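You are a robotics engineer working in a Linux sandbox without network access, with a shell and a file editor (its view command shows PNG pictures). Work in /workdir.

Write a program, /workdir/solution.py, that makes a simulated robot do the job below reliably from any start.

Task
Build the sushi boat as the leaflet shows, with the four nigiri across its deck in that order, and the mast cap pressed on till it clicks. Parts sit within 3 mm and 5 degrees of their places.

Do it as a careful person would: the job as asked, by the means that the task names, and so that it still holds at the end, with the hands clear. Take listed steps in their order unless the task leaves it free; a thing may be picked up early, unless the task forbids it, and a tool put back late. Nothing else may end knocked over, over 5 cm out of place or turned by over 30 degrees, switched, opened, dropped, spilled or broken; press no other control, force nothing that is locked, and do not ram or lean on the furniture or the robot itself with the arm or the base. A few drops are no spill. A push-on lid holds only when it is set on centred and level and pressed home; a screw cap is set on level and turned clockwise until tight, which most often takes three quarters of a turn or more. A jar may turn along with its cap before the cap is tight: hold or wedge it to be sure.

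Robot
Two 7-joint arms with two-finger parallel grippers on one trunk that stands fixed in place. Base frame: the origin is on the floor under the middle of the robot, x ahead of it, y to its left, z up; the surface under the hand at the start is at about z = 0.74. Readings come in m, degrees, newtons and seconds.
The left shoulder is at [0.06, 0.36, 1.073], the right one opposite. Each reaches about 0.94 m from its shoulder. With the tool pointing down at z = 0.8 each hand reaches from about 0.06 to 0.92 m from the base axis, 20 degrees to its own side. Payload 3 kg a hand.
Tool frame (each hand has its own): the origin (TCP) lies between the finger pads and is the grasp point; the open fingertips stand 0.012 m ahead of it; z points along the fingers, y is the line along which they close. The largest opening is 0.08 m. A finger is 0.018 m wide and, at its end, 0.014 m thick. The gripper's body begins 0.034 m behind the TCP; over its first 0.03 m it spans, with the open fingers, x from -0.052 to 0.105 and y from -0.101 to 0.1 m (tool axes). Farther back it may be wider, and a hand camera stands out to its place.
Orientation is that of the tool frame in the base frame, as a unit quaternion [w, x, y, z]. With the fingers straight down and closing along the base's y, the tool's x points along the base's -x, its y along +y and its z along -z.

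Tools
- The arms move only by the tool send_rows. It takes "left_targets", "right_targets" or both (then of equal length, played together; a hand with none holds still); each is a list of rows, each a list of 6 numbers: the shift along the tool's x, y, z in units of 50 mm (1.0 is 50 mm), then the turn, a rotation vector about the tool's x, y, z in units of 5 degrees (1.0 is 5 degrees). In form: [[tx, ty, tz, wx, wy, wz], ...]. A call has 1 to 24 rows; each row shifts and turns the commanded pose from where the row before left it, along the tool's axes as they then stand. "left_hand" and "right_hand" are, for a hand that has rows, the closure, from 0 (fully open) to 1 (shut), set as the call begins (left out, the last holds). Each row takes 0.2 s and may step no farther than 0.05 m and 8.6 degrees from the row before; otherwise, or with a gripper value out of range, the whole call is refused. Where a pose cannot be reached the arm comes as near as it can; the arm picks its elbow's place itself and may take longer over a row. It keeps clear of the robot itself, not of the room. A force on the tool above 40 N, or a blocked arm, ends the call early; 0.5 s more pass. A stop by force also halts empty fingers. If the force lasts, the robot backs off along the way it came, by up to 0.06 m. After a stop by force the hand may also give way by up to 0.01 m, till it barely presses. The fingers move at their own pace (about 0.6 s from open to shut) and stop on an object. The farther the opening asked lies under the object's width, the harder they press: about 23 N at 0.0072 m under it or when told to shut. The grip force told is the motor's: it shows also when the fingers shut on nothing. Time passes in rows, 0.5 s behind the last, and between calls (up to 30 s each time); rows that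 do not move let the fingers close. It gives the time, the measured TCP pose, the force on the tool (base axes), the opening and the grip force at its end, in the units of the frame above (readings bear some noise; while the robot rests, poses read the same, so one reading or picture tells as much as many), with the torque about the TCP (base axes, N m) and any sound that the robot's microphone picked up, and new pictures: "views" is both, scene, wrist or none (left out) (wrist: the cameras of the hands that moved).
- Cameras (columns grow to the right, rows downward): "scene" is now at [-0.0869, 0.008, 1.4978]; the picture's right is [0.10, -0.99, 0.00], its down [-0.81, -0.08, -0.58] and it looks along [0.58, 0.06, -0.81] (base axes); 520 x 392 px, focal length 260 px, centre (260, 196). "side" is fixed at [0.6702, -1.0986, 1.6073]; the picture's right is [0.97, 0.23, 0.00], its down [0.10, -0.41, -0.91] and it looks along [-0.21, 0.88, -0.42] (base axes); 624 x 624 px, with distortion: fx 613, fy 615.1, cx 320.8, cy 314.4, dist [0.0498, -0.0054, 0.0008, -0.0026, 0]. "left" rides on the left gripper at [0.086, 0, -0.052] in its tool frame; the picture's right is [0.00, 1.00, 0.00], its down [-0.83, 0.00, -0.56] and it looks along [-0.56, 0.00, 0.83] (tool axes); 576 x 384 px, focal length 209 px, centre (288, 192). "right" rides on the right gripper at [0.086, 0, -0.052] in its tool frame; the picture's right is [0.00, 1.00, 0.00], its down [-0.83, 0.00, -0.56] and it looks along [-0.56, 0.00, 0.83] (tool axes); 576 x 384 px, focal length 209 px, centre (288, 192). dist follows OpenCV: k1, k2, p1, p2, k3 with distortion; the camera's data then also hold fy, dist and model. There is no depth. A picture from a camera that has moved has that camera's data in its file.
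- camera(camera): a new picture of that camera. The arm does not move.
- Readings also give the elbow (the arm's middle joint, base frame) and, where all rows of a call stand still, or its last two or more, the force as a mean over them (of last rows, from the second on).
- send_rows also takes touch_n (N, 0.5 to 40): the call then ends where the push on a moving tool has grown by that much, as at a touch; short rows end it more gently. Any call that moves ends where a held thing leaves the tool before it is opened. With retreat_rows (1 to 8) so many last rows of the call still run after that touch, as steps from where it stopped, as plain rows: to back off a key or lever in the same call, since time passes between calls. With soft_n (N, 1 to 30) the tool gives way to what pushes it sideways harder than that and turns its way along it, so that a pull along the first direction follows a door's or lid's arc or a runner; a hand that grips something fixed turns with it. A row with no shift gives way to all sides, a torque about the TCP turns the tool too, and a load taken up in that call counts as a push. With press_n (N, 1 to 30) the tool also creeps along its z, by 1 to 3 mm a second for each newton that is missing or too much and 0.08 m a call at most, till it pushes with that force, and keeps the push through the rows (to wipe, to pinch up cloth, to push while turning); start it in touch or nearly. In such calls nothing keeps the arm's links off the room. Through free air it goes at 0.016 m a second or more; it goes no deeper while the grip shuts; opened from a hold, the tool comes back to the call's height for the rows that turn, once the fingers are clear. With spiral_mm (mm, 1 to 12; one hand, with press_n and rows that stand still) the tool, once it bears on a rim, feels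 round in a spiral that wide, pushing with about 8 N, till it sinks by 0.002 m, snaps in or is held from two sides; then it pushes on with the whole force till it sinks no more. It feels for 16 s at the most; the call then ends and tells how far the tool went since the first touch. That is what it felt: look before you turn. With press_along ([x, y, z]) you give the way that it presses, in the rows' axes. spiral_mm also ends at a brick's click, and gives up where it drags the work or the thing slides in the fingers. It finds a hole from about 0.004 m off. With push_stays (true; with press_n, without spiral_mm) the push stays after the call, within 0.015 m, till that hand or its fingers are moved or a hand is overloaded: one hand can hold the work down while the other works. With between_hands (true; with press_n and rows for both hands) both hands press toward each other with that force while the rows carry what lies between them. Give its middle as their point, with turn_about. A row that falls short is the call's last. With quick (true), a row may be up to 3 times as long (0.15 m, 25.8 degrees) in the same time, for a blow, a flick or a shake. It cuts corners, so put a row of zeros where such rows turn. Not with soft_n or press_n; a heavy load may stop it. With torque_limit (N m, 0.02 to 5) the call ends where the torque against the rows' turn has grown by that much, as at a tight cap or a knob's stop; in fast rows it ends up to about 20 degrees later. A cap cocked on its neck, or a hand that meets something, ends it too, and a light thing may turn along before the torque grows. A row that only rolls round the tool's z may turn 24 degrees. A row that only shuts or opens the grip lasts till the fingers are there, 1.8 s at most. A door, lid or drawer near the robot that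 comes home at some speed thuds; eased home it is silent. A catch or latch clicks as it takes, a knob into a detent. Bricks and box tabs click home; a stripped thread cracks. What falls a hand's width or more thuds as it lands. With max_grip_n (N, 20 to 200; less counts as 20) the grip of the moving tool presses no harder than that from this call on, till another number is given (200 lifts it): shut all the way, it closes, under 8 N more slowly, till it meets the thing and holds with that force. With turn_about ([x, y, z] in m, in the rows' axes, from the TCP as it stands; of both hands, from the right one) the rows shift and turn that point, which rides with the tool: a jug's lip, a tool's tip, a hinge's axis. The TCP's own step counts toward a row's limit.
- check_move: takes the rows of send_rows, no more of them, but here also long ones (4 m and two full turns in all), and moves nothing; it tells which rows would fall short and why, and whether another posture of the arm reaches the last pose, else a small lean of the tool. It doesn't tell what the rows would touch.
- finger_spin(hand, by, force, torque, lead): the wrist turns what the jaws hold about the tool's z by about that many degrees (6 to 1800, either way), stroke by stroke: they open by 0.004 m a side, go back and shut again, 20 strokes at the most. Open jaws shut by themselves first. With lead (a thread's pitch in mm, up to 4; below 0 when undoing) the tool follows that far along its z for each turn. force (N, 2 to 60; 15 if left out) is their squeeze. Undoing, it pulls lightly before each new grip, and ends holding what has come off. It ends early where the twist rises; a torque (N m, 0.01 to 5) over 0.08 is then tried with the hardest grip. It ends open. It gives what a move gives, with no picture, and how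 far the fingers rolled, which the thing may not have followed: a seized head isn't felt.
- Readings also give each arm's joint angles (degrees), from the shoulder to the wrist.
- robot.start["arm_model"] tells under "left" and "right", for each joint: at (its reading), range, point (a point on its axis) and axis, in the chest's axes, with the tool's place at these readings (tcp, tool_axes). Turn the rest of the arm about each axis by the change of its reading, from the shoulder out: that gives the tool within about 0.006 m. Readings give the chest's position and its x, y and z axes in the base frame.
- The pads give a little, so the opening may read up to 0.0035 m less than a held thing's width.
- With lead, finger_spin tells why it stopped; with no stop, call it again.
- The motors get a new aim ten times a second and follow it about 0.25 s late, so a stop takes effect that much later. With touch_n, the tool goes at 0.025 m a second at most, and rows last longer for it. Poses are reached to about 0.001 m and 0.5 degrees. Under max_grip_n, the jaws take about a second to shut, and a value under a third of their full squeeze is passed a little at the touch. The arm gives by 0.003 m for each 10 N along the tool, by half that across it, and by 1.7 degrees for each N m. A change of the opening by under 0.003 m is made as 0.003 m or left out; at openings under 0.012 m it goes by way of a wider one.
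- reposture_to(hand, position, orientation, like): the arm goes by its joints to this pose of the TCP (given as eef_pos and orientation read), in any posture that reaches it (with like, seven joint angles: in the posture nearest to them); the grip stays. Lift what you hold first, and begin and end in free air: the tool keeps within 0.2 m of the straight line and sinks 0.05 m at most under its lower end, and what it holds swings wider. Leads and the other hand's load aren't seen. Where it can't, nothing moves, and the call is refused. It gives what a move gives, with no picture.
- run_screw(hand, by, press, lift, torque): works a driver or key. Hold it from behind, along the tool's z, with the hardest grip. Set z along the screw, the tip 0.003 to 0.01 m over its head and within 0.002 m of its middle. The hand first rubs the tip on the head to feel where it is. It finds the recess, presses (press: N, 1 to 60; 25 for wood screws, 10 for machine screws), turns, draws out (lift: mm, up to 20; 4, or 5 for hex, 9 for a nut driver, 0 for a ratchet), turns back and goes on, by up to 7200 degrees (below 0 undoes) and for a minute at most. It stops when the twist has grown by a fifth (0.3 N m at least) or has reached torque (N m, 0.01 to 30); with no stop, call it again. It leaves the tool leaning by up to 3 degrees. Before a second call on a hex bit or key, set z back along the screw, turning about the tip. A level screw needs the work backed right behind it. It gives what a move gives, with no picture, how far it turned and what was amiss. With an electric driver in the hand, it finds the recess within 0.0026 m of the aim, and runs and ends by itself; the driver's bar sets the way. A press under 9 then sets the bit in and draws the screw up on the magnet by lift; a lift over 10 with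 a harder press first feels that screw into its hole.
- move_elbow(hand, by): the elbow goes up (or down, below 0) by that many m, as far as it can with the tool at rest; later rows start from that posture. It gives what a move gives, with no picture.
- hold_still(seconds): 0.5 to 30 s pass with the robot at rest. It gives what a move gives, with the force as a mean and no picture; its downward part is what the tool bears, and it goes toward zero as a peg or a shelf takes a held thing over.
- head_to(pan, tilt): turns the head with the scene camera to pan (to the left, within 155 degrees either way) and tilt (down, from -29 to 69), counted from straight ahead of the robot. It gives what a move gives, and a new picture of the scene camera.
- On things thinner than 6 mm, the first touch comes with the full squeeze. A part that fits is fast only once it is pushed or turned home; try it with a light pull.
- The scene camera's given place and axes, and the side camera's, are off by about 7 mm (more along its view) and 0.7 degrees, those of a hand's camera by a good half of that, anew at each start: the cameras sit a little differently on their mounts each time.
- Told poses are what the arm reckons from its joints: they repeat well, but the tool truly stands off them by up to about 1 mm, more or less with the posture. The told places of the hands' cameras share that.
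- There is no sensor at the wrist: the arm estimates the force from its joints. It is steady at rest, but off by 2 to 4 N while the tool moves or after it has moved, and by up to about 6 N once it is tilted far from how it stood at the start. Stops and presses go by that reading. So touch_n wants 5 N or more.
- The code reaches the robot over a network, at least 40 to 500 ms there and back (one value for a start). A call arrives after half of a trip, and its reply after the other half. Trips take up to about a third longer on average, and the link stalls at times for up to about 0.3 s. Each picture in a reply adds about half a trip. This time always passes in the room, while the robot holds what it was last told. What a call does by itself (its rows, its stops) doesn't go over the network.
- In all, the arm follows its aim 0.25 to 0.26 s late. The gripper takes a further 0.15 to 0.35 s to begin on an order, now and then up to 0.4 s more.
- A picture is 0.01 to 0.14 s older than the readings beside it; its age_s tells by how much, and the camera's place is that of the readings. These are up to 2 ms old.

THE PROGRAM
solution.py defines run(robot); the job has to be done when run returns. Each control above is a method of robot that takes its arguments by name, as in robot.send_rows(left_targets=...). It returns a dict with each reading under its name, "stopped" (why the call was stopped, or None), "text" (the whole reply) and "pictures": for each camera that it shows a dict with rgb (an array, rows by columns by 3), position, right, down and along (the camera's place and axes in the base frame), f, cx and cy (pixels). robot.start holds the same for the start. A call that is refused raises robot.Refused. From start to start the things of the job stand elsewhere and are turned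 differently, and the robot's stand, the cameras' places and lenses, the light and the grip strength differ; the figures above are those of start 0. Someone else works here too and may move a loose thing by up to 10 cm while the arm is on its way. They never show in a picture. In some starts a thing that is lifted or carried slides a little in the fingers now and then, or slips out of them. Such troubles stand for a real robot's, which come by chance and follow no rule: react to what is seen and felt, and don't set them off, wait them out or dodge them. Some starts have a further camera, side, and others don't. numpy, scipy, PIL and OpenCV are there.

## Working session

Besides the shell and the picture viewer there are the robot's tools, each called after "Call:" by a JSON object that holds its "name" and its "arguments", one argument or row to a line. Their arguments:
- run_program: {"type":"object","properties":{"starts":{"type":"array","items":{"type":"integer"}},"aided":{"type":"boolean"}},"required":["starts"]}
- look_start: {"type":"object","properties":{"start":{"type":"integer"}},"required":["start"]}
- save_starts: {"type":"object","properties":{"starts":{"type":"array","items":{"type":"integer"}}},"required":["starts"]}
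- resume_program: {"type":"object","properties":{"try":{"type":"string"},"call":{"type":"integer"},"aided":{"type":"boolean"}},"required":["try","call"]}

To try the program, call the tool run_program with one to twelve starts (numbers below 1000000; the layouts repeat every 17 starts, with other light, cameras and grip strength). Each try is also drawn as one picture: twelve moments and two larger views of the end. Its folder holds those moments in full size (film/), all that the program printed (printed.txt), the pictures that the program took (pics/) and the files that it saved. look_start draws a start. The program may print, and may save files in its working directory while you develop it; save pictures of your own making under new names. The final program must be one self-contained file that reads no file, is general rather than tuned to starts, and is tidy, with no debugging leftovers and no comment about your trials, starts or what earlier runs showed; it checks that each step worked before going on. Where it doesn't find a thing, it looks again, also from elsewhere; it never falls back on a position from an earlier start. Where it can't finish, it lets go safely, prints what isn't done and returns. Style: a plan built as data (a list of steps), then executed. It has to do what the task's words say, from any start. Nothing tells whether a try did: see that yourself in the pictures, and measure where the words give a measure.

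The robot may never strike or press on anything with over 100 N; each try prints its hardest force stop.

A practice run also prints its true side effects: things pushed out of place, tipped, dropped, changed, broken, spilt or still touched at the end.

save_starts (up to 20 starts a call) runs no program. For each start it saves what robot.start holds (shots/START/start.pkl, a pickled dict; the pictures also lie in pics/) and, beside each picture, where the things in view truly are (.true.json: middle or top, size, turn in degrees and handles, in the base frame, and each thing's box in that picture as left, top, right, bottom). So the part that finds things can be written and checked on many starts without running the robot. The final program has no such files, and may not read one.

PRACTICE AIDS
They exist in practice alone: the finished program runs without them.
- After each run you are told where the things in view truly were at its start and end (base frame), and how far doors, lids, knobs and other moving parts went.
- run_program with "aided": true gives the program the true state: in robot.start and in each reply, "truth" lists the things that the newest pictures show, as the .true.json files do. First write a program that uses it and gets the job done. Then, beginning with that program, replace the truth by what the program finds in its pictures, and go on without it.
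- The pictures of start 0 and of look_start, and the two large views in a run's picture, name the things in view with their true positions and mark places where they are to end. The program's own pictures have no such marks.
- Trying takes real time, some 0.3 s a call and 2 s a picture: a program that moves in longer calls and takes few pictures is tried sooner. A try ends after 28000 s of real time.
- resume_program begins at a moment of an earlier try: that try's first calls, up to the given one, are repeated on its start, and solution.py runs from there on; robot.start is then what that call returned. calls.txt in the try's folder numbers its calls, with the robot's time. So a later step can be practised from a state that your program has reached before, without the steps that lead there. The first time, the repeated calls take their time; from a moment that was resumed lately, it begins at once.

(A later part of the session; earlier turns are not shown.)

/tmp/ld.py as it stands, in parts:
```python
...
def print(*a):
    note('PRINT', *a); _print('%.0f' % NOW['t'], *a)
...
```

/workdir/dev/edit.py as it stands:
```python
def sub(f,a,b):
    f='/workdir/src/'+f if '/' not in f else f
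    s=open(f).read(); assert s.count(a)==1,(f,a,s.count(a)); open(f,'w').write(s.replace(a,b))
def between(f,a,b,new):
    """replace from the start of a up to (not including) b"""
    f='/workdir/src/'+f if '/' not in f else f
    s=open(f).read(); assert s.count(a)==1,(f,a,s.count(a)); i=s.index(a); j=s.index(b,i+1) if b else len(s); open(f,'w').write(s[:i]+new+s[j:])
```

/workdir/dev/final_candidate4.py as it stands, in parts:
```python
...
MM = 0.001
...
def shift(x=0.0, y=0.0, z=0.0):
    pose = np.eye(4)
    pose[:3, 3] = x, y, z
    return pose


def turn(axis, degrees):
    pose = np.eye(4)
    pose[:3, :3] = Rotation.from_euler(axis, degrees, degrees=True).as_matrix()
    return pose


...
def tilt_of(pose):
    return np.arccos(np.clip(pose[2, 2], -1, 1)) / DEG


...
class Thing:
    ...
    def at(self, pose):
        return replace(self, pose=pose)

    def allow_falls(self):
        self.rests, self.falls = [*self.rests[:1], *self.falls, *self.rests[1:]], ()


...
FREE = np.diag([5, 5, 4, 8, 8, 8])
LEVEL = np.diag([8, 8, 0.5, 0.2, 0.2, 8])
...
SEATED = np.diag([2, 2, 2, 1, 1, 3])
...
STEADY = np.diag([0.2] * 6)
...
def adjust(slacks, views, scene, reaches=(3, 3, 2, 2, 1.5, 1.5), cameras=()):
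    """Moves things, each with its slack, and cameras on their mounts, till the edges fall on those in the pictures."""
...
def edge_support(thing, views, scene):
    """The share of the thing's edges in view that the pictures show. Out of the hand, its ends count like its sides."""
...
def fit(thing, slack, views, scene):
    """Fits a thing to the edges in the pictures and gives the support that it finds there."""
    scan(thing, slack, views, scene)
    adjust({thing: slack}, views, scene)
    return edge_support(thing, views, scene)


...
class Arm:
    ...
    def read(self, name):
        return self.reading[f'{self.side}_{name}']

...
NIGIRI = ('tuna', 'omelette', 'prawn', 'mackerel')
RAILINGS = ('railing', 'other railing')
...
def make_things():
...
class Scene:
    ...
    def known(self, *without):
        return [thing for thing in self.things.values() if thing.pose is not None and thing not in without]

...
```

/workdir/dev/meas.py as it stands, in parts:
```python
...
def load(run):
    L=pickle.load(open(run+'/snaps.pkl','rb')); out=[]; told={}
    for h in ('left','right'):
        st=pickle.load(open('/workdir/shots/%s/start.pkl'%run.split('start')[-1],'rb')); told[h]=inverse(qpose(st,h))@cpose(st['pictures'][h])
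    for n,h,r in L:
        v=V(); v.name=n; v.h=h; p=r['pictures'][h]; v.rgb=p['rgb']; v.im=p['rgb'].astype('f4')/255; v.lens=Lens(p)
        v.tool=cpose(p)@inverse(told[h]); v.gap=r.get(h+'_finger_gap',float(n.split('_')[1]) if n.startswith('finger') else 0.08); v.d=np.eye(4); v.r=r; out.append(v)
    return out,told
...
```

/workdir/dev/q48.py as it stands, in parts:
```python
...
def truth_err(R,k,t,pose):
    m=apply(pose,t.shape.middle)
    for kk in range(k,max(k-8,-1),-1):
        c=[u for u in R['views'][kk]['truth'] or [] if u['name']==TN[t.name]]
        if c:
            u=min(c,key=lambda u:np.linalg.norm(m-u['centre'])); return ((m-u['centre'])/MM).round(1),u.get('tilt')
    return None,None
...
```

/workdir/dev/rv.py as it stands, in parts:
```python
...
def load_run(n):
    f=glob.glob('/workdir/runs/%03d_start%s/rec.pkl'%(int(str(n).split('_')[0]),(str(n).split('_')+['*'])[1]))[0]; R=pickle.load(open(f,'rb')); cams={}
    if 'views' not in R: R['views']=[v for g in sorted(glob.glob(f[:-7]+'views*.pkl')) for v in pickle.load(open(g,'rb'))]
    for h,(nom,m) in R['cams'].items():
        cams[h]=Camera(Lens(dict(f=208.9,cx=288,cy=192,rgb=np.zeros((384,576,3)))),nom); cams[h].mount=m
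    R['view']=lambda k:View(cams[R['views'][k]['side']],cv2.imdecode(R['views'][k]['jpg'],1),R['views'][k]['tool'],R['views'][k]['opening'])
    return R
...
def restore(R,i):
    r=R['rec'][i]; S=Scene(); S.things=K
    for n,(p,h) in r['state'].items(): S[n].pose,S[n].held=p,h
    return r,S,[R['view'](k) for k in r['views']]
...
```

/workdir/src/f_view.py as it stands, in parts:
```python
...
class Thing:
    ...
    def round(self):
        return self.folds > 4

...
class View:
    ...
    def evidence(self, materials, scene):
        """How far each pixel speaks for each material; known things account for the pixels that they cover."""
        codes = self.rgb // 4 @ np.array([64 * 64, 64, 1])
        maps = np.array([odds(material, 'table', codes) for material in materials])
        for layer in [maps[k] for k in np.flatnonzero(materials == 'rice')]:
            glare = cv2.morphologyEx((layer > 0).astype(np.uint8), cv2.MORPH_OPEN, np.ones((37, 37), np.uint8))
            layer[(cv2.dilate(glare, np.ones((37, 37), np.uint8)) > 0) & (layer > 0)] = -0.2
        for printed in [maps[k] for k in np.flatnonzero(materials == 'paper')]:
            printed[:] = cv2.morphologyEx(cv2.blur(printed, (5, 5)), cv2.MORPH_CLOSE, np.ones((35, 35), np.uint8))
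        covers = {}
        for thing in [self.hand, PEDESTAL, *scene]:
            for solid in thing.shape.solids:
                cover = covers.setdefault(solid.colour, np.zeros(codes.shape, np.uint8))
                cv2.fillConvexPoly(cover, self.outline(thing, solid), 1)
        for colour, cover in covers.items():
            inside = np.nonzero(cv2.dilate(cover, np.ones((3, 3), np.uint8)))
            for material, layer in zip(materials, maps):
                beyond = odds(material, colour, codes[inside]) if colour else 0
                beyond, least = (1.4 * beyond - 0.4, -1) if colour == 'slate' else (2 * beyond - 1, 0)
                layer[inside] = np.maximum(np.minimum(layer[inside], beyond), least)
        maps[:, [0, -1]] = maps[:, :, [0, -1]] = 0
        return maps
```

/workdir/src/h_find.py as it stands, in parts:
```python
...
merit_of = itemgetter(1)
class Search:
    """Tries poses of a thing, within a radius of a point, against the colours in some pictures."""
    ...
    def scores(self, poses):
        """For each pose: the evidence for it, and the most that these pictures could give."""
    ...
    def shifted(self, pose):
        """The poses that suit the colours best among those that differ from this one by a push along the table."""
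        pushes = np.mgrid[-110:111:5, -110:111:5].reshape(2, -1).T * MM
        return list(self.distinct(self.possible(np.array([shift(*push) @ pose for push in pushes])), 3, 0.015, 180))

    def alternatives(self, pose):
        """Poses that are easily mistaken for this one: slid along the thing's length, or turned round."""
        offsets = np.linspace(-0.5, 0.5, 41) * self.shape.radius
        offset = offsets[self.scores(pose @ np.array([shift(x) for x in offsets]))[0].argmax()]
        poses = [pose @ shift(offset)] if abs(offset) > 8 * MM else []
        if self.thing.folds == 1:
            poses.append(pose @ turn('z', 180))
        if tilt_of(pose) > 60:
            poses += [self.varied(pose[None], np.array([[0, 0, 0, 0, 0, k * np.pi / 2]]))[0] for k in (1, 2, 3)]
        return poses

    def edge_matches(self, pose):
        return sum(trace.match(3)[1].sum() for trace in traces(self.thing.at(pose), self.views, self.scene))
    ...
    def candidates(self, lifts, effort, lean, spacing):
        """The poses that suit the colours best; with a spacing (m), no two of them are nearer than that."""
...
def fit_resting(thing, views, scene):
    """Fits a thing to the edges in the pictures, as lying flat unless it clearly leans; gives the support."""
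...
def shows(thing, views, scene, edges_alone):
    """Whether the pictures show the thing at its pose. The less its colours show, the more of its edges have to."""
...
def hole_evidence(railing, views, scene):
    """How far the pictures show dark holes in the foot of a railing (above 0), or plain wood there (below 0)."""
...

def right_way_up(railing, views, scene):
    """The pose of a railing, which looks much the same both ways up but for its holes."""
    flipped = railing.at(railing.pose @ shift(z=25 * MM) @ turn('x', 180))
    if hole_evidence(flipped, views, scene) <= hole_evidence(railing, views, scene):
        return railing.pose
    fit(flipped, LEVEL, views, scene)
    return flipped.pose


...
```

View /workdir/v/d.png

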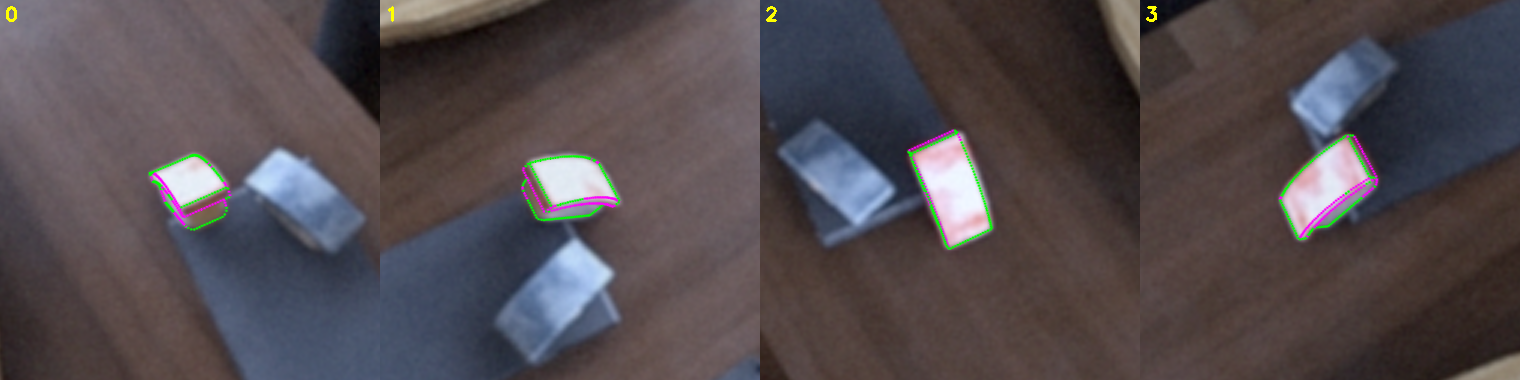

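```bash
cd /workdir && export OMP_NUM_THREADS=1 OPENBLAS_NUM_THREADS=1; cat > /tmp/e2.py <<'E'
exec(open('dev/edit.py').read())
sub('f_view.py','''        for printed in [maps''','''        for pale in [maps[k] for k in np.flatnonzero(materials == 'prawn')]:
            pale[(self.rgb.min(axis=2) > 190) & (pale < 0)] = 0  # bright light washes it out
        for printed in [maps''')
sub('h_find.py','''slid along the thing's length, or turned round."""''','''slid along the thing's length, turned round or over."""''')
sub('h_find.py','''[0] for k in (1, 2, 3)]
''','''[0] for k in (1, 2, 3)]
        if tilt_of(pose) > 100 and self.thing.soft:
            poses.append(pose @ shift(*self.shape.middle) @ turn('y', 180) @ shift(*-self.shape.middle))
''')
E
python /tmp/e2.py; python dev/q49.py | head -8;  python dev/q48.py 55_198:90,91,92,93,94,95,97,98
```

```text
[{'name': 'prawn nigiri', 'centre': [0.374, 0.136, 0.764], 'size': [0.027, 0.06, 0.026], 'yaw': 171.0, 'tilt': 47, 'foot_top_z': [0.733, 0.795]}]
alias tilt124 -> (array([-0.6, -4.6,  3.3]), 47) tilt126 merit 0.067 tot 0.38 most 0.84 sup 0.38 low -2.5 1
flipx tilt56 -> (array([-0.5, -0.1,  1.5]), 47) tilt45 merit 0.000 tot 0.09 most 0.65 sup 0.61 low 2.1 1
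flipy tilt56 -> (array([-0.6, -0.1,  1.4]), 47) tilt45 merit 0.000 tot 0.06 most 0.66 sup 0.62 low 1.9 1
flipz tilt124 -> (array([-0.6, -4.6,  3.4]), 47) tilt126 merit 0.055 tot 0.29 most 0.81 sup 0.38 low -2.4 1
roll90 tilt78 -> (array([-0.3, -3.7,  7.4]), 47) tilt92 merit 0.034 tot 0.17 most 0.65 sup 0.37 low -1.3 1
roll-90 tilt102 -> (array([ 0.1, -0.8,  5.8]), 47) tilt108 merit 0.000 tot 0.28 most 0.78 sup 0.33 low -2.8 1
0 71 ev -0.28 [[135.0, 122.0, 129.0], [206.0, 195.0, 207.0], [225.0, 233.0, 244.0]]
55_198 90 prawn 3 ('sup 0.53 tilt 42', (array([-2.8,  1.1, -1.2]), 47)) 9s
55_198 91 prawn 4 ('sup 0.56 tilt 47', (array([-0.5, -0.3,  1.2]), 47)) 4s
55_198 92 prawn 4 ('sup 0.65 tilt 46', (array([-0.3,  0.2,  1.8]), 47)) 16s
55_198 93 prawn 16 ('sup 0.37 tilt 130', (array([-1.3, -3.2,  3.1]), 47)) 55s
55_198 94 prawn 4 ('sup 0.46 tilt 131', (array([-0.5, -3.7,  4.6]), 47)) 22s
55_198 95 prawn 4 ('sup 0.47 tilt 131', (array([-0.6, -3.9,  5. ]), 47)) 21s
55_198 97 prawn 4 ('sup 0.53 tilt 124', (array([-2.4, -5.4,  6.3]), 47)) 17s
55_198 98 prawn 4 ('sup 0.56 tilt 132', (array([-1.3, -6.3,  5.7]), 47)) 9s
```

```bash
cd /workdir && export OMP_NUM_THREADS=1 OPENBLAS_NUM_THREADS=1; cat > dev/q50.py <<'E'
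exec(open('/workdir/dev/q48.py').read().rsplit('if __name__',1)[0])
R=load_run('55_198')
for i in range(91,109):
    K=make_things(); r,S,V=restore(R,i); t=S['prawn']; t.allow_falls(); others=S.known(t); p=r['result'][0]; c=t.shape.middle
    a=t.at(p); sa=fit(a,FREE,V,others); b=t.at(p@shift(*c)@turn('y',180)@shift(*-c)); sb=fit(b,FREE,V,others)
    se=Search(t,V,others); (ta,tb),(ma,mb)=se.scores(np.array([a.pose,b.pose]))
    print(i,len(V),'alias %.2f %.2f/%.2f flipped %.2f %.2f/%.2f tilt %.0f'%(sa,ta,ma,sb,tb,mb,tilt_of(b.pose)),truth_err(R,r['views'][-1],t,b.pose))
E
python dev/q50.py
```

```text
91 4 alias 0.38 0.38/0.84 flipped 0.62 0.06/0.66 tilt 45 (array([-0.6, -0.1,  1.4]), 47)
92 4 alias 0.43 0.28/0.81 flipped 0.64 0.13/0.63 tilt 46 (array([-0.3,  0.2,  1.9]), 47)
93 16 alias 0.38 0.94/2.39 flipped 0.57 -0.02/1.91 tilt 46 (array([-0.3, -0.2,  0.7]), 47)
94 4 alias 0.45 0.42/0.85 flipped 0.61 -0.04/0.61 tilt 45 (array([-0.2, -0.1,  1.8]), 47)
95 4 alias 0.45 0.32/0.83 flipped 0.62 0.08/0.61 tilt 46 (array([-0.3,  0.1,  2.1]), 47)
96 16 alias 0.40 0.87/2.41 flipped 0.59 -0.04/1.89 tilt 46 (array([-0.2, -0. ,  1.3]), 47)
97 4 alias 0.49 0.52/0.75 flipped 0.61 -0.22/0.64 tilt 45 (array([-1.4, -1.3,  2.1]), 47)
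98 4 alias 0.46 0.33/0.67 flipped 0.70 -0.18/0.51 tilt 48 (array([-1. , -1.4,  1.4]), 47)
99 16 alias 0.41 1.09/2.26 flipped 0.61 -0.20/1.87 tilt 45 (array([-0.6, -0.4,  0.1]), 47)
100 4 alias 0.39 0.32/0.88 flipped 0.56 0.13/0.68 tilt 45 (array([-0.3, -0.2,  1.8]), 47)
101 4 alias 0.41 0.35/0.81 flipped 0.70 -0.03/0.56 tilt 46 (array([-0.3,  0.1,  1.7]), 47)
102 16 alias 0.37 1.12/2.52 flipped 0.60 -0.03/1.88 tilt 46 (array([-0.2,  0. ,  1.1]), 47)
103 4 alias 0.48 0.54/0.74 flipped 0.56 -0.24/0.65 tilt 45 (array([-0.9, -1.2,  1.9]), 47)
104 4 alias 0.48 0.35/0.65 flipped 0.66 -0.18/0.48 tilt 49 (array([-1.4, -1.5,  1.2]), 47)
105 16 alias 0.46 1.12/2.31 flipped 0.62 -0.22/1.80 tilt 46 (array([-0.4, -0.5,  0.1]), 47)
106 4 alias 0.39 0.36/0.89 flipped 0.57 -0.00/0.67 tilt 45 (array([-0.2, -0. ,  2. ]), 47)
107 4 alias 0.41 0.31/0.79 flipped 0.71 0.08/0.54 tilt 46 (array([-0.4,  0.3,  1.8]), 47)
108 16 alias 0.38 0.92/2.42 flipped 0.61 0.14/1.94 tilt 46 (array([-0.3,  0. ,  0.9]), 47)
```

```bash
cd /workdir && export OMP_NUM_THREADS=1 OPENBLAS_NUM_THREADS=1; cat > /tmp/e3.py <<'E'
exec(open('dev/edit.py').read())
sub('h_find.py','''slid along the thing's length, turned round or over."""''','''slid along the thing's length, or turned round."""''')
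sub('h_find.py','''        if tilt_of(pose) > 100 and self.thing.soft:
            poses.append(pose @ shift(*self.shape.middle) @ turn('y', 180) @ shift(*-self.shape.middle))
''','')
between('h_find.py','def right_way_up(',None,'''def right_way_up(thing, views, scene):
    """The thing's pose, or that turned over. A railing's holes tell which; a nigiri's edges do, if it is washed out."""
    flipped = thing.at(thing.pose @ shift(z=25 * MM) @ turn('x', 180))
    if thing.name in RAILINGS and hole_evidence(flipped, views, scene) > hole_evidence(thing, views, scene):
        fit(flipped, LEVEL, views, scene)
        return flipped.pose
    upended = thing.soft and tilt_of(thing.pose) > 100
    if upended and fit_resting(flipped, views, scene) > edge_support(thing, views, scene):
        return flipped.pose
    return thing.pose


def stands_out(thing, views, scene):
    """Whether so many of the thing's edges show that its pose is beyond doubt."""
    return edge_support(thing, views, scene) > 1.6 * thing.sharpness


def find(thing, views, scene, lifts, near, radius):
    """The pose at which both the colours and the edges show the thing, or None; lifts are heights (mm) to try."""
    search, pose, new = Search(thing, views, scene, near, radius), None, thing.pose is None
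    best = (None, 0) if new else max(map(search.judge, [thing.pose, *search.shifted(thing.pose)]), key=merit_of)
    leaning, spread_out = [(6, 30, 0)] if thing.rests else [], [(6, 0, 0.08)] if radius == np.inf else []
    for effort, lean, spacing in ((2, 0, 0), (6, 0, 0), *leaning, *spread_out):
        best = max([best, *map(search.judge, search.candidates(lifts, effort, lean, spacing))], key=merit_of)
        if merit_of(best):
            for _ in range(2):
                best = max([best, *map(search.judge, search.alternatives(best[0]))], key=merit_of)
            pose = right_way_up(thing.at(best[0]), views, scene)
            if new or stands_out(thing.at(pose), views, scene):
                break
    return pose
''')
E
python /tmp/e3.py; python dev/q48.py 55_198:90,91,92,93,94,95,97,98,100,103,104; grep -l "tilt1[0-9][0-9]/1[0-9][0-9]" runs/*/log.txt; grep -h "spot \(tuna\|omel\|prawn\|mack\).*tilt1[0-9][0-9]/1[0-9][0-9]" runs/*/log.txt | head
```

```text
55_198 90 prawn 3 ('sup 0.53 tilt 42', (array([-2.8,  1.1, -1.2]), 47)) 9s
55_198 91 prawn 4 ('sup 0.56 tilt 47', (array([-0.4, -0.5,  1.5]), 47)) 5s
55_198 92 prawn 4 ('sup 0.65 tilt 46', (array([-0.3,  0.2,  1.8]), 47)) 17s
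55_198 93 prawn 16 ('sup 0.57 tilt 46', (array([-0.3, -0.1,  0.8]), 47)) 43s
55_198 94 prawn 4 ('sup 0.62 tilt 45', (array([-0.4, -0. ,  1.8]), 47)) 5s
55_198 95 prawn 4 ('sup 0.64 tilt 46', (array([-0.3,  0.1,  2. ]), 47)) 5s
55_198 97 prawn 4 ('sup 0.65 tilt 45', (array([-1. , -1.2,  1.5]), 47)) 11s
55_198 98 prawn 4 ('sup 0.87 tilt 48', (array([-2.1, -2. ,  2. ]), 47)) 4s
55_198 100 prawn 4 ('sup 0.57 tilt 45', (array([-0.2, -0.2,  1.9]), 47)) 5s
55_198 103 prawn 4 ('sup 0.56 tilt 45', (array([-0.9, -1.1,  2. ]), 47)) 16s
55_198 104 prawn 4 ('sup 0.64 tilt 49', (array([-1.4, -1.5,  1.2]), 47)) 11s
runs/034_start1/log.txt
runs/034_start3/log.txt
runs/043_start84/log.txt
runs/044_start84/log.txt
```

```bash
cd /workdir && export OMP_NUM_THREADS=1 OPENBLAS_NUM_THREADS=1; cat > dev/q51.py <<'E'
"""rival statistics on the last approach view and the view before closing"""
exec(open('/workdir/dev/q48.py').read().rsplit('if __name__',1)[0])
out=[]
runs=[d for d in sorted(glob.glob('/workdir/runs/0[45]*')) if glob.glob(d+'/views00.pkl') and int(d.split('/')[-1][:3]) in (42,45,46,55)]
for d in runs[int(sys.argv[1])::2]:
    n=d.split('/')[-1].replace('_start','_'); R=load_run(n); seen=0
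    for i,r in enumerate(R['rec']):
        if r['kind']!='spot' or len(r['views'])!=3 or r['result'][0] is None or i<14: continue
        seen+=1
        if seen>22: break
        r,S,V=restore(R,i); t=S[r['name']]; t.pose=r['result'][0]; others=S.known(t)
        ks=[r['views'][-1]]
        nxt=R['rec'][i+1] if i+1<len(R['rec']) else None
        if nxt and nxt['kind']=='load' and nxt['ref']==ks[0]+2: ks.append(ks[0]+1)
        for k in ks:
            v=[R['view'](k)]; own=t.at(t.pose); adjust({own:3*STEADY},v,others); s=edge_support(own,v,others); se=Search(t,v,others); c=se.scores(own.pose[None])[0][0]
            riv=[]
            for p in se.shifted(t.pose):
                q=t.at(p); sq=fit(q,LEVEL,v,others); dist=np.linalg.norm(q.middle-t.middle)/MM
                if dist>6: riv.append((sq,se.scores(q.pose[None])[0][0],dist))
            e=truth_err(R,k,t,t.pose)[0]
            out.append((n,i,k-ks[0],t.name,s,c,max(riv,default=(0,0,0)),None if e is None else np.linalg.norm(e[:2]),shows(t,v,others,0.5)))
pickle.dump(out,open('/tmp/q51_%s.pkl'%sys.argv[1],'wb'))
E
(python dev/q51.py 0 & python dev/q51.py 1; wait); cat > /tmp/s.py <<'E'
import pickle,numpy as np
D=pickle.load(open('/tmp/q51_0.pkl','rb'))+pickle.load(open('/tmp/q51_1.pkl','rb')); print(len(D))
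for d in D:
    if d[6][0]>d[4]-0.02 or (d[7] or 0)>5: print(*d[:4],'own %.2f col %.3f rival %.2f col %.3f at %.0f'%(d[4],d[5],*d[6]),'true err',d[7] and round(d[7],1),d[8])
E
python /tmp/s.py
```

```text
797
042_111 25 1 railing own 0.72 col 0.025 rival 0.88 col 0.060 at 98 true err 0.7 True
042_111 76 0 tuna own 0.01 col -0.197 rival 0.76 col 0.153 at 74 true err 73.0 False
042_113 36 0 other railing own 0.62 col 0.131 rival 0.60 col 0.116 at 24 true err 1.6 True
042_113 36 1 other railing own 0.61 col 0.117 rival 0.60 col 0.073 at 24 true err 1.6 True
042_116 14 0 deck own 0.14 col 0.023 rival 0.70 col 0.278 at 84 true err 83.5 False
042_84 39 0 other railing own 0.58 col 0.266 rival 0.44 col 0.241 at 17 true err 43.1 True
042_84 40 0 other railing own 0.72 col 0.113 rival 0.83 col 0.107 at 12 true err 42.3 True
042_84 92 0 other railing own 0.71 col 0.115 rival 0.83 col 0.104 at 12 true err 4.0 True
042_84 92 1 other railing own 0.71 col 0.093 rival 0.85 col 0.086 at 14 true err 4.0 True
042_84 144 0 other railing own 0.71 col 0.115 rival 0.82 col 0.104 at 12 true err 3.2 True
042_84 196 0 other railing own 0.71 col 0.121 rival 0.83 col 0.110 at 12 true err 3.5 True
042_84 248 0 other railing own 0.71 col 0.114 rival 0.83 col 0.105 at 11 true err 3.9 True
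042_84 248 1 other railing own 0.71 col 0.091 rival 0.85 col 0.085 at 13 true err 3.9 True
042_84 300 0 other railing own 0.71 col 0.115 rival 0.83 col 0.101 at 12 true err 3.7 True
042_84 300 1 other railing own 0.71 col 0.091 rival 0.84 col 0.083 at 14 true err 3.7 True
042_84 352 0 other railing own 0.71 col 0.114 rival 0.83 col 0.104 at 12 true err 4.0 True
042_84 352 1 other railing own 0.71 col 0.093 rival 0.85 col 0.081 at 13 true err 4.0 True
042_84 460 0 other railing own 0.71 col 0.120 rival 0.83 col 0.113 at 13 true err 3.3 True
042_84 460 1 other railing own 0.71 col 0.098 rival 0.85 col 0.091 at 12 true err 3.3 True
042_84 616 0 other railing own 0.71 col 0.114 rival 0.83 col 0.105 at 12 true err 3.6 True
042_84 720 0 other railing own 0.71 col 0.113 rival 0.89 col 0.102 at 11 true err 3.8 True
042_84 772 0 other railing own 0.71 col 0.113 rival 0.83 col 0.103 at 12 true err 3.5 True
042_84 824 0 other railing own 0.71 col 0.115 rival 0.83 col 0.106 at 12 true err 3.9 True
042_84 824 1 other railing own 0.71 col 0.090 rival 0.85 col 0.085 at 14 true err 3.9 True
042_84 876 0 other railing own 0.71 col 0.121 rival 0.83 col 0.114 at 13 true err 3.6 True
042_84 928 0 other railing own 0.71 col 0.113 rival 0.82 col 0.104 at 12 true err 2.6 True
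042_84 928 1 other railing own 0.71 col 0.091 rival 0.85 col 0.088 at 13 true err 2.6 True
045_129 145 0 cap own 0.00 col -0.212 rival 0.18 col 0.117 at 100 true err 104.4 False
045_132 164 0 cap own 0.01 col -0.213 rival 0.17 col 0.118 at 50 true err 57.6 False
046_138 180 0 mackerel own 0.44 col 0.064 rival 0.52 col 0.035 at 8 true err 174.9 True
046_143 89 0 prawn own 0.02 col -0.184 rival 0.91 col 0.166 at 84 true err 83.4 False
046_143 137 1 cap own 0.49 col 0.074 rival 0.79 col 0.000 at 10 true err 0.5 True
046_143 140 0 cap own 0.29 col 0.183 rival 0.15 col 0.080 at 6 true err 5.4 True
046_147 86 0 omelette own 0.30 col 0.028 rival 0.73 col 0.076 at 31 true err 300.7 True
046_147 87 0 omelette own 0.36 col 0.017 rival 0.49 col 0.048 at 34 true err 303.3 False
046_147 90 0 omelette own 0.39 col 0.038 rival 0.45 col 0.001 at 22 true err 301.6 True
046_147 203 0 mackerel own 0.00 col 0.000 rival 0.00 col 0.002 at 141 true err 0.3 False
055_199 14 0 deck own 0.38 col 0.079 rival 0.70 col 0.204 at 30 true err 28.9 True
055_199 14 1 deck own 0.32 col 0.031 rival 0.61 col 0.145 at 30 true err 28.9 True
045_119 25 0 railing own 0.64 col 0.066 rival 0.65 col 0.072 at 61 true err 1.5 True
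046_150 154 0 railing own 0.71 col 0.033 rival 0.87 col 0.043 at 88 true err 1.0 True
055_196 25 1 railing own 0.93 col 0.012 rival 0.93 col 0.057 at 100 true err 0.5 True
055_58 17 0 deck own 0.21 col -0.004 rival 0.83 col 0.207 at 68 true err 68.5 False
```

```bash
cd /workdir && export OMP_NUM_THREADS=1 OPENBLAS_NUM_THREADS=1; sed -n 15,45p runs/055_start199/log.txt | cut -c1-170; grep -n "IN PLACE" -B4 runs/055_start199/log.txt | head -20 | cut -c1-170; python dev/rv.py 55_199 15 74+
```

```text
  65.5 APPROACH deck left cost0.0 w8 open26 lean0 [100.3 0.0 26.0] call 40
 108.1 TRUTH bamboo deck moved [-30.0 0.0 0.0]
 113.0  #14 spot deck 3 views ratio0.26 sup0.36 moved3 err[28.6 -4.0 -0.3] yaw-0.1 tilt0/0
 113.0   shows True v16 0.39 col0.080
 113.0 GRASP deck
 122.8   shows True v17 0.32 col0.032
 130.5  #15 deck  held 0.26 err[28.4 -2.8 -0.2] yaw-0.2 tilt0/0 SLID 0.70 [-0.1 0.5 18.5 0.4 0.6 0.2] err[28.7 -2.4 -19.4] yaw-0.4 tilt1/0
 130.5   gap7.7 force28.7 in hand [0.4 0.6 18.3 0.4 0.6 0.1]
 130.5 INSERT deck call 61
 145.3  #16 deck  held 0.51 err[-29.6 -1.4 -17.8] yaw0.2 tilt0/1
 145.3  #17 hull  0.39>0.54  [0.2 0.9 0.2 0.1 -0.0 0.0] err[0.3 0.3 0.3] yaw-0.0 tilt0/0
 148.3  #18 deck  held 0.53 err[-29.8 -0.5 -17.9] yaw-0.1 tilt0/1
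 148.3  #19 hull  0.53>0.55  [-0.1 0.0 0.2 0.1 -0.0 -0.0] err[0.3 0.3 0.3] yaw-0.1 tilt0/0
 151.1  #20 deck  held 0.60 err[-29.6 -1.1 -18.6] yaw-0.1 tilt0/1
 151.1  #21 hull  0.54>0.55  [-0.0 0.0 0.2 0.0 -0.0 -0.0] err[0.2 0.3 0.2] yaw-0.1 tilt0/0
 160.3  #22 deck  held 0.52 err[-30.0 -0.5 -23.6] yaw-0.2 tilt1/10
 160.3   lowered True pecks 1 at [-0.7 0.2 -7.2 -0.7 0.1 -0.0]
 160.3 RELEASE deck F [-3.3 1.1 2.4]
 172.4  #23 hull  0.70>0.72  [0.8 -0.1 0.4 -0.0 0.2 0.2] err[1.0 0.2 0.4] yaw0.1 tilt0/0
 172.4  #24 deck  0.45>0.60  [-0.3 -0.1 -1.6 -0.1 2.4 -0.1] err[-27.3 0.1 -14.3] yaw0.0 tilt3/17
 172.4   shows True v28 0.60 col0.166
 172.4 IN PLACE deck
 172.4 APPROACH railing left cost0.1 w12 open30 lean0 [0.0 0.0 22.0] call 86
 192.0  #25 spot railing 3 views ratio1.09 sup0.92 moved2 err[0.7 -0.8 0.2] yaw0.5 tilt0/0
 192.0   shows True v31 1.00 col0.120
 192.0 GRASP railing
 200.3   shows True v32 0.93 col0.090
 208.0  #26 railing  held 0.75 err[0.2 0.0 -0.1] yaw0.5 tilt0/0
 208.0   gap11.2 force29.2 in hand [0.5 0.0 0.1 -0.0 0.0 0.0]
 208.0 INSERT railing call 103
 220.3  #27 railing  held 0.78 err[0.5 1.1 -0.5] yaw0.2 tilt0/0
32- 160.3 RELEASE deck F [-3.3 1.1 2.4]
33- 172.4  #23 hull  0.70>0.72  [0.8 -0.1 0.4 -0.0 0.2 0.2] err[1.0 0.2 0.4] yaw0.1 tilt0/0
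34- 172.4  #24 deck  0.45>0.60  [-0.3 -0.1 -1.6 -0.1 2.4 -0.1] err[-27.3 0.1 -14.3] yaw0.0 tilt3/17
35- 172.4   shows True v28 0.60 col0.166
36: 172.4 IN PLACE deck
--
141- 422.8 INSPECT call 250
142- 446.3  #73 hull  0.65>0.69  [-0.3 -0.4 0.5 -0.1 -0.1 0.2] err[0.2 0.3 0.5] yaw0.3 tilt0/0
143- 446.3  #74 deck  0.44>0.42  [-0.7 0.1 -0.1 -0.2 -1.2 -0.0] err[-32.8 2.3 -13.6] yaw-1.7 tilt1/17
144- 446.3   shows True v82 0.42 col0.207
145: 446.3 IN PLACE deck
```

View /workdir/v/d.png

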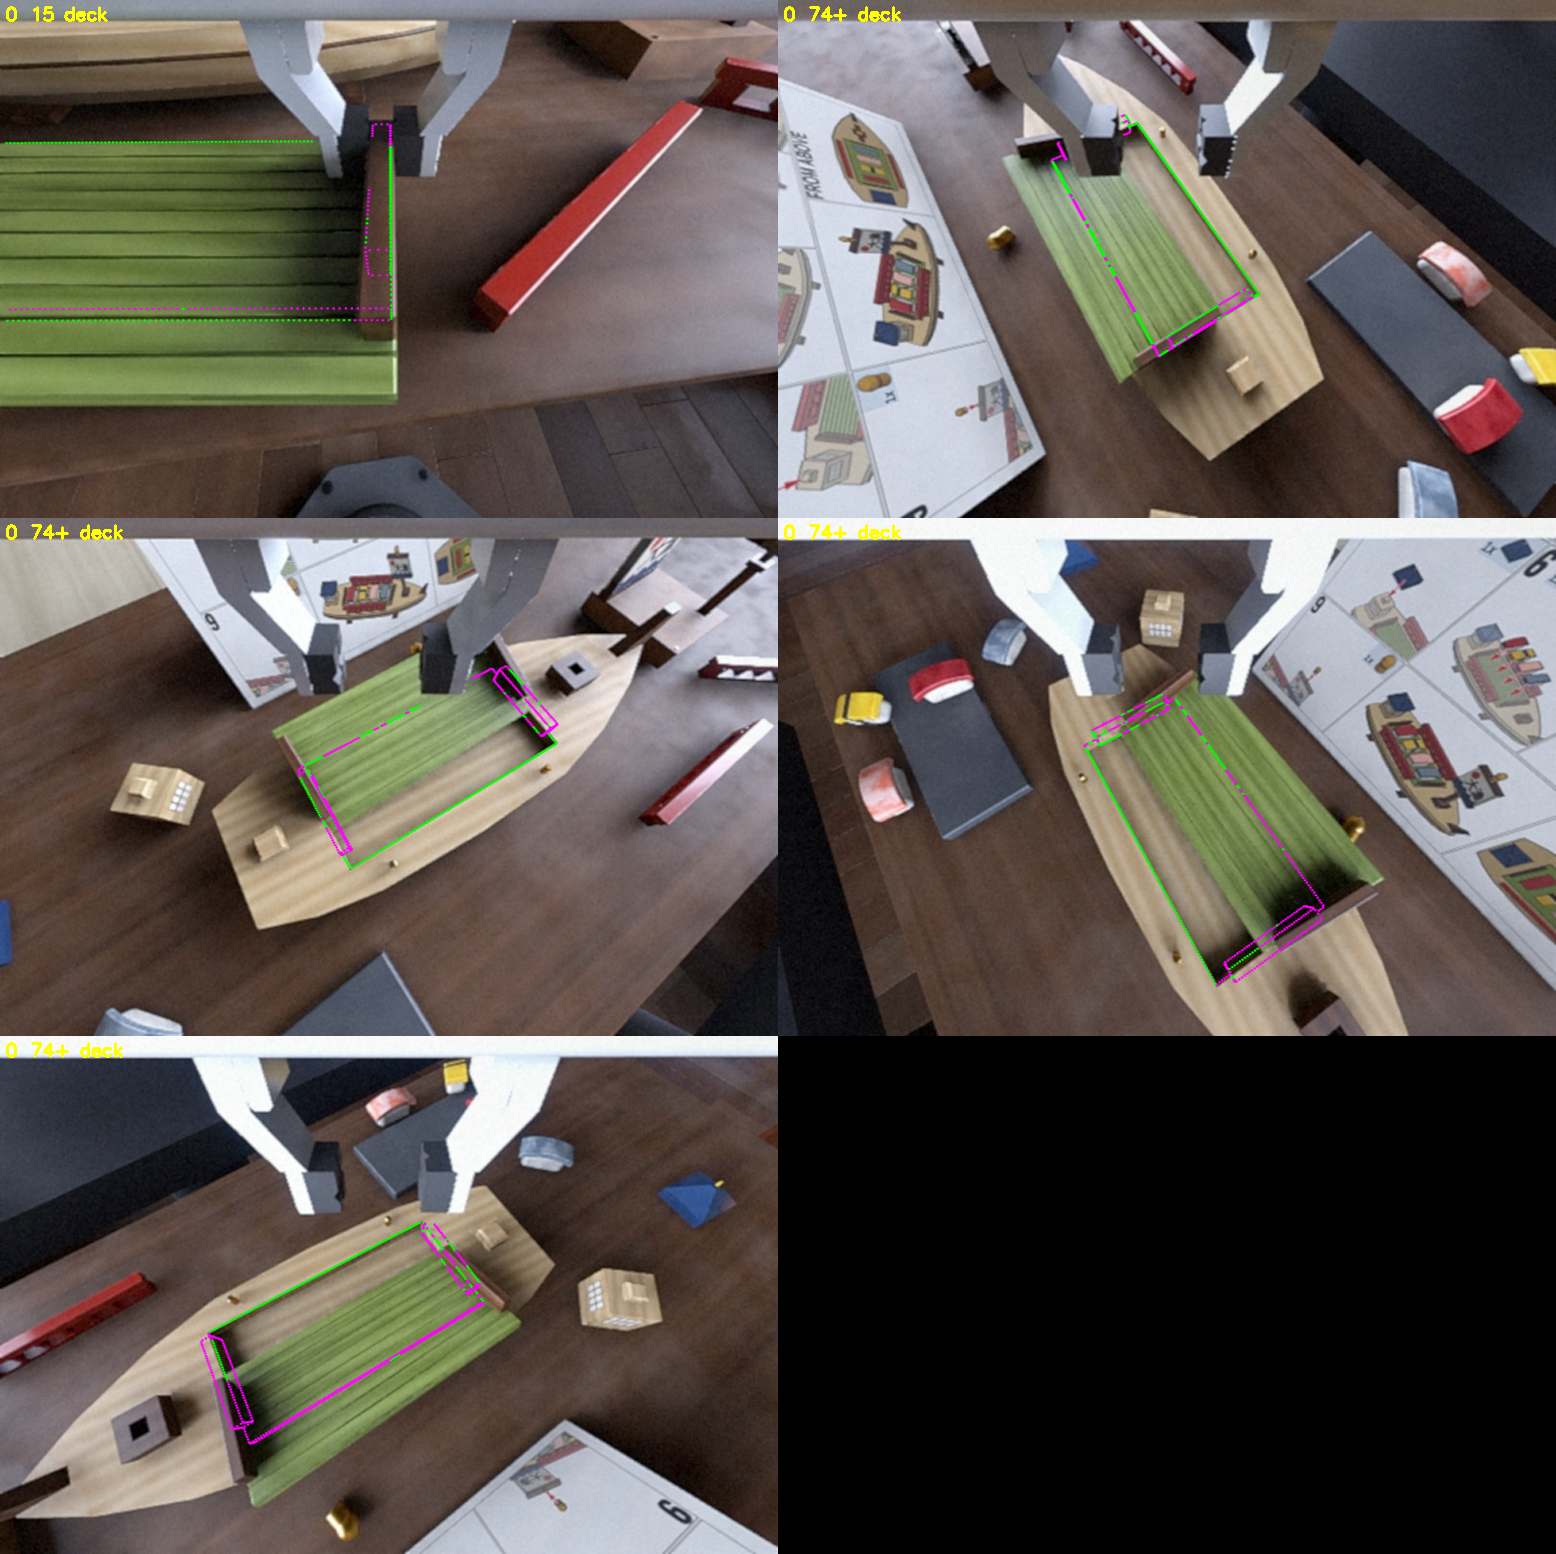

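```bash
cd /workdir && export OMP_NUM_THREADS=1 OPENBLAS_NUM_THREADS=1; cat > dev/q52.py <<'E'
"""colour rivals: at in-place checks, and on the last approach views"""
exec(open('/workdir/dev/q48.py').read().rsplit('if __name__',1)[0])
out=[]
runs=[d for d in sorted(glob.glob('/workdir/runs/0[45]*')) if glob.glob(d+'/views00.pkl') and int(d.split('/')[-1][:3]) in (42,45,46,55)]
G=np.mgrid[-50:51:5,-50:51:5].reshape(2,-1).T*MM
def stat(t,V,others):
    se=Search(t,V,others); P=np.array([shift(*g)@t.pose for g in G]); tot,most=se.scores(P); k=tot.argmax(); o=len(G)//2
    return tot[o]/len(V),most[o]/len(V),tot[k]/len(V),most[k]/len(V),np.linalg.norm(G[k])/MM
for d in runs[int(sys.argv[1])::2]:
    n=d.split('/')[-1].replace('_start','_'); R=load_run(n); seen=0; log=open(d+'/log.txt').read()
    for i,r in enumerate(R['rec']):
        if i>300: break
        if r['kind']=='refit' and r['name']!='hull' and (np.array_equal(r['slack'],SEATED) or r['name'] in NIGIRI):
            r,S,V=restore(R,i); t=S[r['name']]; t.pose=r['result'][0]; others=S.known(t)
            e=truth_err(R,r['views'][-1],t,t.pose)[0]
            out.append(('seat',n,i,len(V),t.name,r['result'][1],*stat(t,V,others),-1 if e is None else np.linalg.norm(e[:2])))
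        if r['kind']=='spot' and len(r['views'])==3 and r['result'][0] is not None and i>13:
            r,S,V=restore(R,i); t=S[r['name']]; t.pose=r['result'][0]; others=S.known(t); ks=[r['views'][-1]]
            nxt=R['rec'][i+1] if i+1<len(R['rec']) else None
            if nxt and nxt['kind']=='load' and nxt['ref']==ks[0]+2: ks.append(ks[0]+1)
            for k in ks:
                v=[R['view'](k)]; e=truth_err(R,k,t,t.pose)[0]
                out.append(('near',n,i,k-ks[0],t.name,edge_support(t,v,others),*stat(t,v,others),-1 if e is None else np.linalg.norm(e[:2])))
pickle.dump(out,open('/tmp/q52_%s.pkl'%sys.argv[1],'wb'))
E
(python dev/q52.py 0 & python dev/q52.py 1; wait); cat > /tmp/s.py <<'E'
import pickle,numpy as np,collections
D=pickle.load(open('/tmp/q52_0.pkl','rb'))+pickle.load(open('/tmp/q52_1.pkl','rb')); print(len(D))
C=collections.Counter((d[0],d[4]) for d in D); F=collections.Counter((d[0],d[4]) for d in D if d[10]>12 and d[8]>1.2*d[6] and d[11]<5)
print({k:(F[k],C[k]) for k in sorted(C)})
for d in D:
    if d[4]=='deck' and (d[10]>7 or d[11]>5): print(*d[:5],'sup %.2f own %.3f/%.3f rival %.3f/%.3f at %.0f true err %.1f'%d[5:])
E
python /tmp/s.py
```

```text
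1459
{('near', 'cabin'): (6, 64), ('near', 'cap'): (1, 87), ('near', 'deck'): (4, 75), ('near', 'mackerel'): (3, 79), ('near', 'omelette'): (3, 88), ('near', 'other railing'): (6, 60), ('near', 'prawn'): (0, 81), ('near', 'railing'): (20, 80), ('near', 'roof'): (0, 67), ('near', 'sail'): (2, 2), ('near', 'tuna'): (2, 88), ('seat', 'cabin'): (0, 31), ('seat', 'cap'): (0, 59), ('seat', 'deck'): (0, 34), ('seat', 'mackerel'): (0, 75), ('seat', 'mast'): (0, 30), ('seat', 'omelette'): (0, 76), ('seat', 'other railing'): (4, 69), ('seat', 'prawn'): (0, 69), ('seat', 'railing'): (7, 71), ('seat', 'roof'): (0, 69), ('seat', 'sail'): (0, 29), ('seat', 'tuna'): (0, 76)}
near 042_106 14 0 deck sup 0.82 own 0.256/0.267 rival 0.299/0.290 at 10 true err 0.2
near 042_106 14 1 deck sup 0.73 own 0.178/0.182 rival 0.188/0.196 at 10 true err 0.2
seat 042_106 24 3 deck sup 0.63 own 0.309/0.258 rival 0.319/0.268 at 10 true err 0.5
near 042_111 14 0 deck sup 0.71 own 0.095/0.264 rival 0.105/0.252 at 10 true err 0.9
near 042_111 14 1 deck sup 0.60 own 0.037/0.175 rival 0.056/0.171 at 7 true err 0.9
seat 042_111 24 3 deck sup 0.67 own 0.287/0.239 rival 0.305/0.254 at 10 true err 1.0
near 042_116 14 0 deck sup 0.12 own 0.022/0.270 rival 0.206/0.286 at 54 true err 83.5
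near 042_116 15 0 deck sup 0.54 own 0.335/0.367 rival 0.359/0.369 at 15 true err 0.4
near 042_116 16 0 deck sup 0.88 own 0.247/0.264 rival 0.279/0.302 at 25 true err 0.5
near 042_116 16 1 deck sup 0.92 own 0.184/0.173 rival 0.201/0.190 at 10 true err 0.5
seat 042_116 26 3 deck sup 0.76 own 0.283/0.237 rival 0.296/0.248 at 10 true err 1.1
near 042_84 14 0 deck sup 0.82 own 0.232/0.257 rival 0.247/0.274 at 10 true err 0.6
near 042_84 14 1 deck sup 0.81 own 0.140/0.161 rival 0.151/0.141 at 25 true err 0.6
near 045_123 14 0 deck sup 0.87 own 0.212/0.262 rival 0.260/0.292 at 15 true err 0.7
near 045_123 14 1 deck sup 0.70 own 0.140/0.169 rival 0.153/0.202 at 25 true err 0.7
near 045_125 14 0 deck sup 0.67 own 0.250/0.265 rival 0.288/0.288 at 10 true err 1.3
near 045_125 14 1 deck sup 0.71 own 0.157/0.172 rival 0.172/0.169 at 7 true err 1.3
near 045_129 14 1 deck sup 0.86 own 0.134/0.147 rival 0.156/0.210 at 35 true err 1.1
seat 045_129 24 3 deck sup 0.71 own 0.239/0.208 rival 0.258/0.222 at 20 true err 1.3
near 045_132 14 0 deck sup 0.85 own 0.231/0.240 rival 0.270/0.265 at 10 true err 0.3
near 045_132 14 1 deck sup 0.73 own 0.137/0.155 rival 0.145/0.140 at 16 true err 0.3
seat 045_132 24 3 deck sup 0.68 own 0.287/0.240 rival 0.303/0.253 at 10 true err 0.6
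near 046_138 14 0 deck sup 0.84 own 0.141/0.255 rival 0.164/0.241 at 10 true err 1.8
near 046_138 14 1 deck sup 0.84 own 0.080/0.181 rival 0.097/0.166 at 10 true err 1.8
seat 046_138 24 3 deck sup 0.57 own 0.214/0.189 rival 0.226/0.197 at 30 true err 0.9
seat 046_143 24 3 deck sup 0.63 own 0.273/0.228 rival 0.293/0.245 at 25 true err 0.3
near 046_147 14 1 deck sup 0.77 own 0.147/0.181 rival 0.168/0.228 at 25 true err 0.6
seat 046_147 24 3 deck sup 0.69 own 0.308/0.257 rival 0.322/0.270 at 10 true err 1.1
near 046_151 14 1 deck sup 0.78 own 0.181/0.177 rival 0.194/0.205 at 10 true err 0.1
seat 046_151 24 3 deck sup 0.67 own 0.283/0.243 rival 0.288/0.243 at 20 true err 0.6
near 055_195 14 0 deck sup 0.86 own 0.200/0.237 rival 0.241/0.287 at 21 true err 0.8
near 055_195 14 1 deck sup 0.75 own 0.146/0.154 rival 0.150/0.144 at 10 true err 0.8
seat 055_195 24 3 deck sup 0.67 own 0.261/0.222 rival 0.281/0.236 at 25 true err 0.7
seat 055_197 24 3 deck sup 0.73 own 0.245/0.210 rival 0.264/0.227 at 35 true err 0.8
near 055_199 14 0 deck sup 0.39 own 0.080/0.264 rival 0.230/0.207 at 39 true err 28.9
near 055_199 14 1 deck sup 0.32 own 0.032/0.185 rival 0.157/0.167 at 29 true err 28.9
seat 055_199 24 3 deck sup 0.60 own 0.166/0.141 rival 0.233/0.205 at 46 true err 27.3
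seat 055_199 74 4 deck sup 0.42 own 0.207/0.174 rival 0.368/0.309 at 35 true err 32.9
near 055_84 14 0 deck sup 0.88 own 0.220/0.251 rival 0.250/0.271 at 10 true err 0.6
near 055_84 14 1 deck sup 0.85 own 0.140/0.161 rival 0.160/0.159 at 10 true err 0.6
near 055_84 17 0 deck sup 0.81 own 0.226/0.239 rival 0.272/0.268 at 10 true err 0.8
seat 055_84 27 3 deck sup 0.63 own 0.285/0.240 rival 0.303/0.252 at 10 true err 0.9
near 042_110 14 0 deck sup 0.79 own 0.262/0.265 rival 0.289/0.288 at 10 true err 1.4
near 042_110 14 1 deck sup 0.75 own 0.174/0.181 rival 0.185/0.223 at 25 true err 1.4
seat 042_110 24 3 deck sup 0.75 own 0.284/0.237 rival 0.299/0.250 at 10 true err 1.4
near 042_112 14 1 deck sup 0.64 own 0.184/0.174 rival 0.192/0.210 at 15 true err 0.6
seat 042_112 24 3 deck sup 0.67 own 0.293/0.250 rival 0.299/0.253 at 25 true err 0.5
near 042_114 14 1 deck sup 0.67 own 0.141/0.161 rival 0.149/0.210 at 25 true err 0.8
seat 042_114 24 3 deck sup 0.60 own 0.281/0.237 rival 0.296/0.248 at 25 true err 0.9
near 042_68 14 1 deck sup 0.83 own 0.144/0.175 rival 0.155/0.165 at 7 true err 0.8
seat 042_68 24 3 deck sup 0.61 own 0.304/0.256 rival 0.321/0.270 at 10 true err 0.5
near 045_119 14 0 deck sup 0.87 own 0.214/0.238 rival 0.264/0.295 at 25 true err 1.3
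near 045_119 14 1 deck sup 0.83 own 0.147/0.153 rival 0.170/0.192 at 25 true err 1.3
seat 045_119 24 3 deck sup 0.72 own 0.269/0.229 rival 0.292/0.245 at 30 true err 0.4
near 045_124 14 0 deck sup 0.89 own 0.259/0.273 rival 0.279/0.291 at 10 true err 1.2
near 045_127 14 1 deck sup 0.83 own 0.149/0.185 rival 0.165/0.166 at 20 true err 0.7
seat 045_127 24 3 deck sup 0.65 own 0.265/0.225 rival 0.284/0.236 at 20 true err 0.6
near 045_131 14 1 deck sup 0.70 own 0.145/0.147 rival 0.174/0.210 at 35 true err 1.0
seat 045_131 24 3 deck sup 0.64 own 0.243/0.210 rival 0.263/0.228 at 35 true err 0.9
seat 046_137 24 3 deck sup 0.71 own 0.250/0.212 rival 0.261/0.230 at 35 true err 1.2
near 046_139 14 0 deck sup 0.79 own 0.270/0.265 rival 0.292/0.289 at 10 true err 0.8
near 046_139 14 1 deck sup 0.82 own 0.179/0.176 rival 0.188/0.220 at 25 true err 0.8
seat 046_139 24 3 deck sup 0.76 own 0.296/0.247 rival 0.311/0.260 at 10 true err 1.5
seat 046_145 24 3 deck sup 0.72 own 0.292/0.243 rival 0.306/0.257 at 10 true err 0.9
near 046_150 14 0 deck sup 0.79 own 0.181/0.237 rival 0.247/0.284 at 20 true err 0.4
near 046_150 14 1 deck sup 0.59 own 0.110/0.152 rival 0.138/0.148 at 7 true err 0.4
seat 046_150 24 3 deck sup 0.68 own 0.272/0.228 rival 0.289/0.243 at 10 true err 0.9
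near 055_192 14 0 deck sup 0.90 own 0.210/0.237 rival 0.243/0.262 at 10 true err 0.1
near 055_192 14 1 deck sup 0.78 own 0.131/0.154 rival 0.134/0.188 at 20 true err 0.1
seat 055_192 25 3 deck sup 0.79 own 0.278/0.234 rival 0.289/0.241 at 25 true err 1.0
near 055_196 14 1 deck sup 0.68 own 0.100/0.166 rival 0.102/0.223 at 35 true err 0.9
seat 055_196 24 3 deck sup 0.65 own 0.298/0.249 rival 0.309/0.258 at 10 true err 0.7
seat 055_198 24 3 deck sup 0.71 own 0.293/0.244 rival 0.307/0.256 at 10 true err 0.8
near 055_58 14 0 deck sup 0.80 own 0.246/0.263 rival 0.258/0.251 at 10 true err 0.8
near 055_58 14 1 deck sup 0.83 own 0.171/0.179 rival 0.176/0.167 at 10 true err 0.8
near 055_58 16 0 deck sup 0.56 own 0.404/0.388 rival 0.429/0.388 at 10 true err 0.5
near 055_58 17 0 deck sup 0.12 own -0.007/0.244 rival 0.142/0.222 at 50 true err 68.5
near 055_58 18 0 deck sup 0.69 own 0.383/0.388 rival 0.411/0.389 at 15 true err 0.6
near 055_58 19 0 deck sup 0.88 own 0.216/0.234 rival 0.226/0.250 at 10 true err 0.5
near 055_58 19 1 deck sup 0.80 own 0.130/0.152 rival 0.151/0.136 at 15 true err 0.5
```

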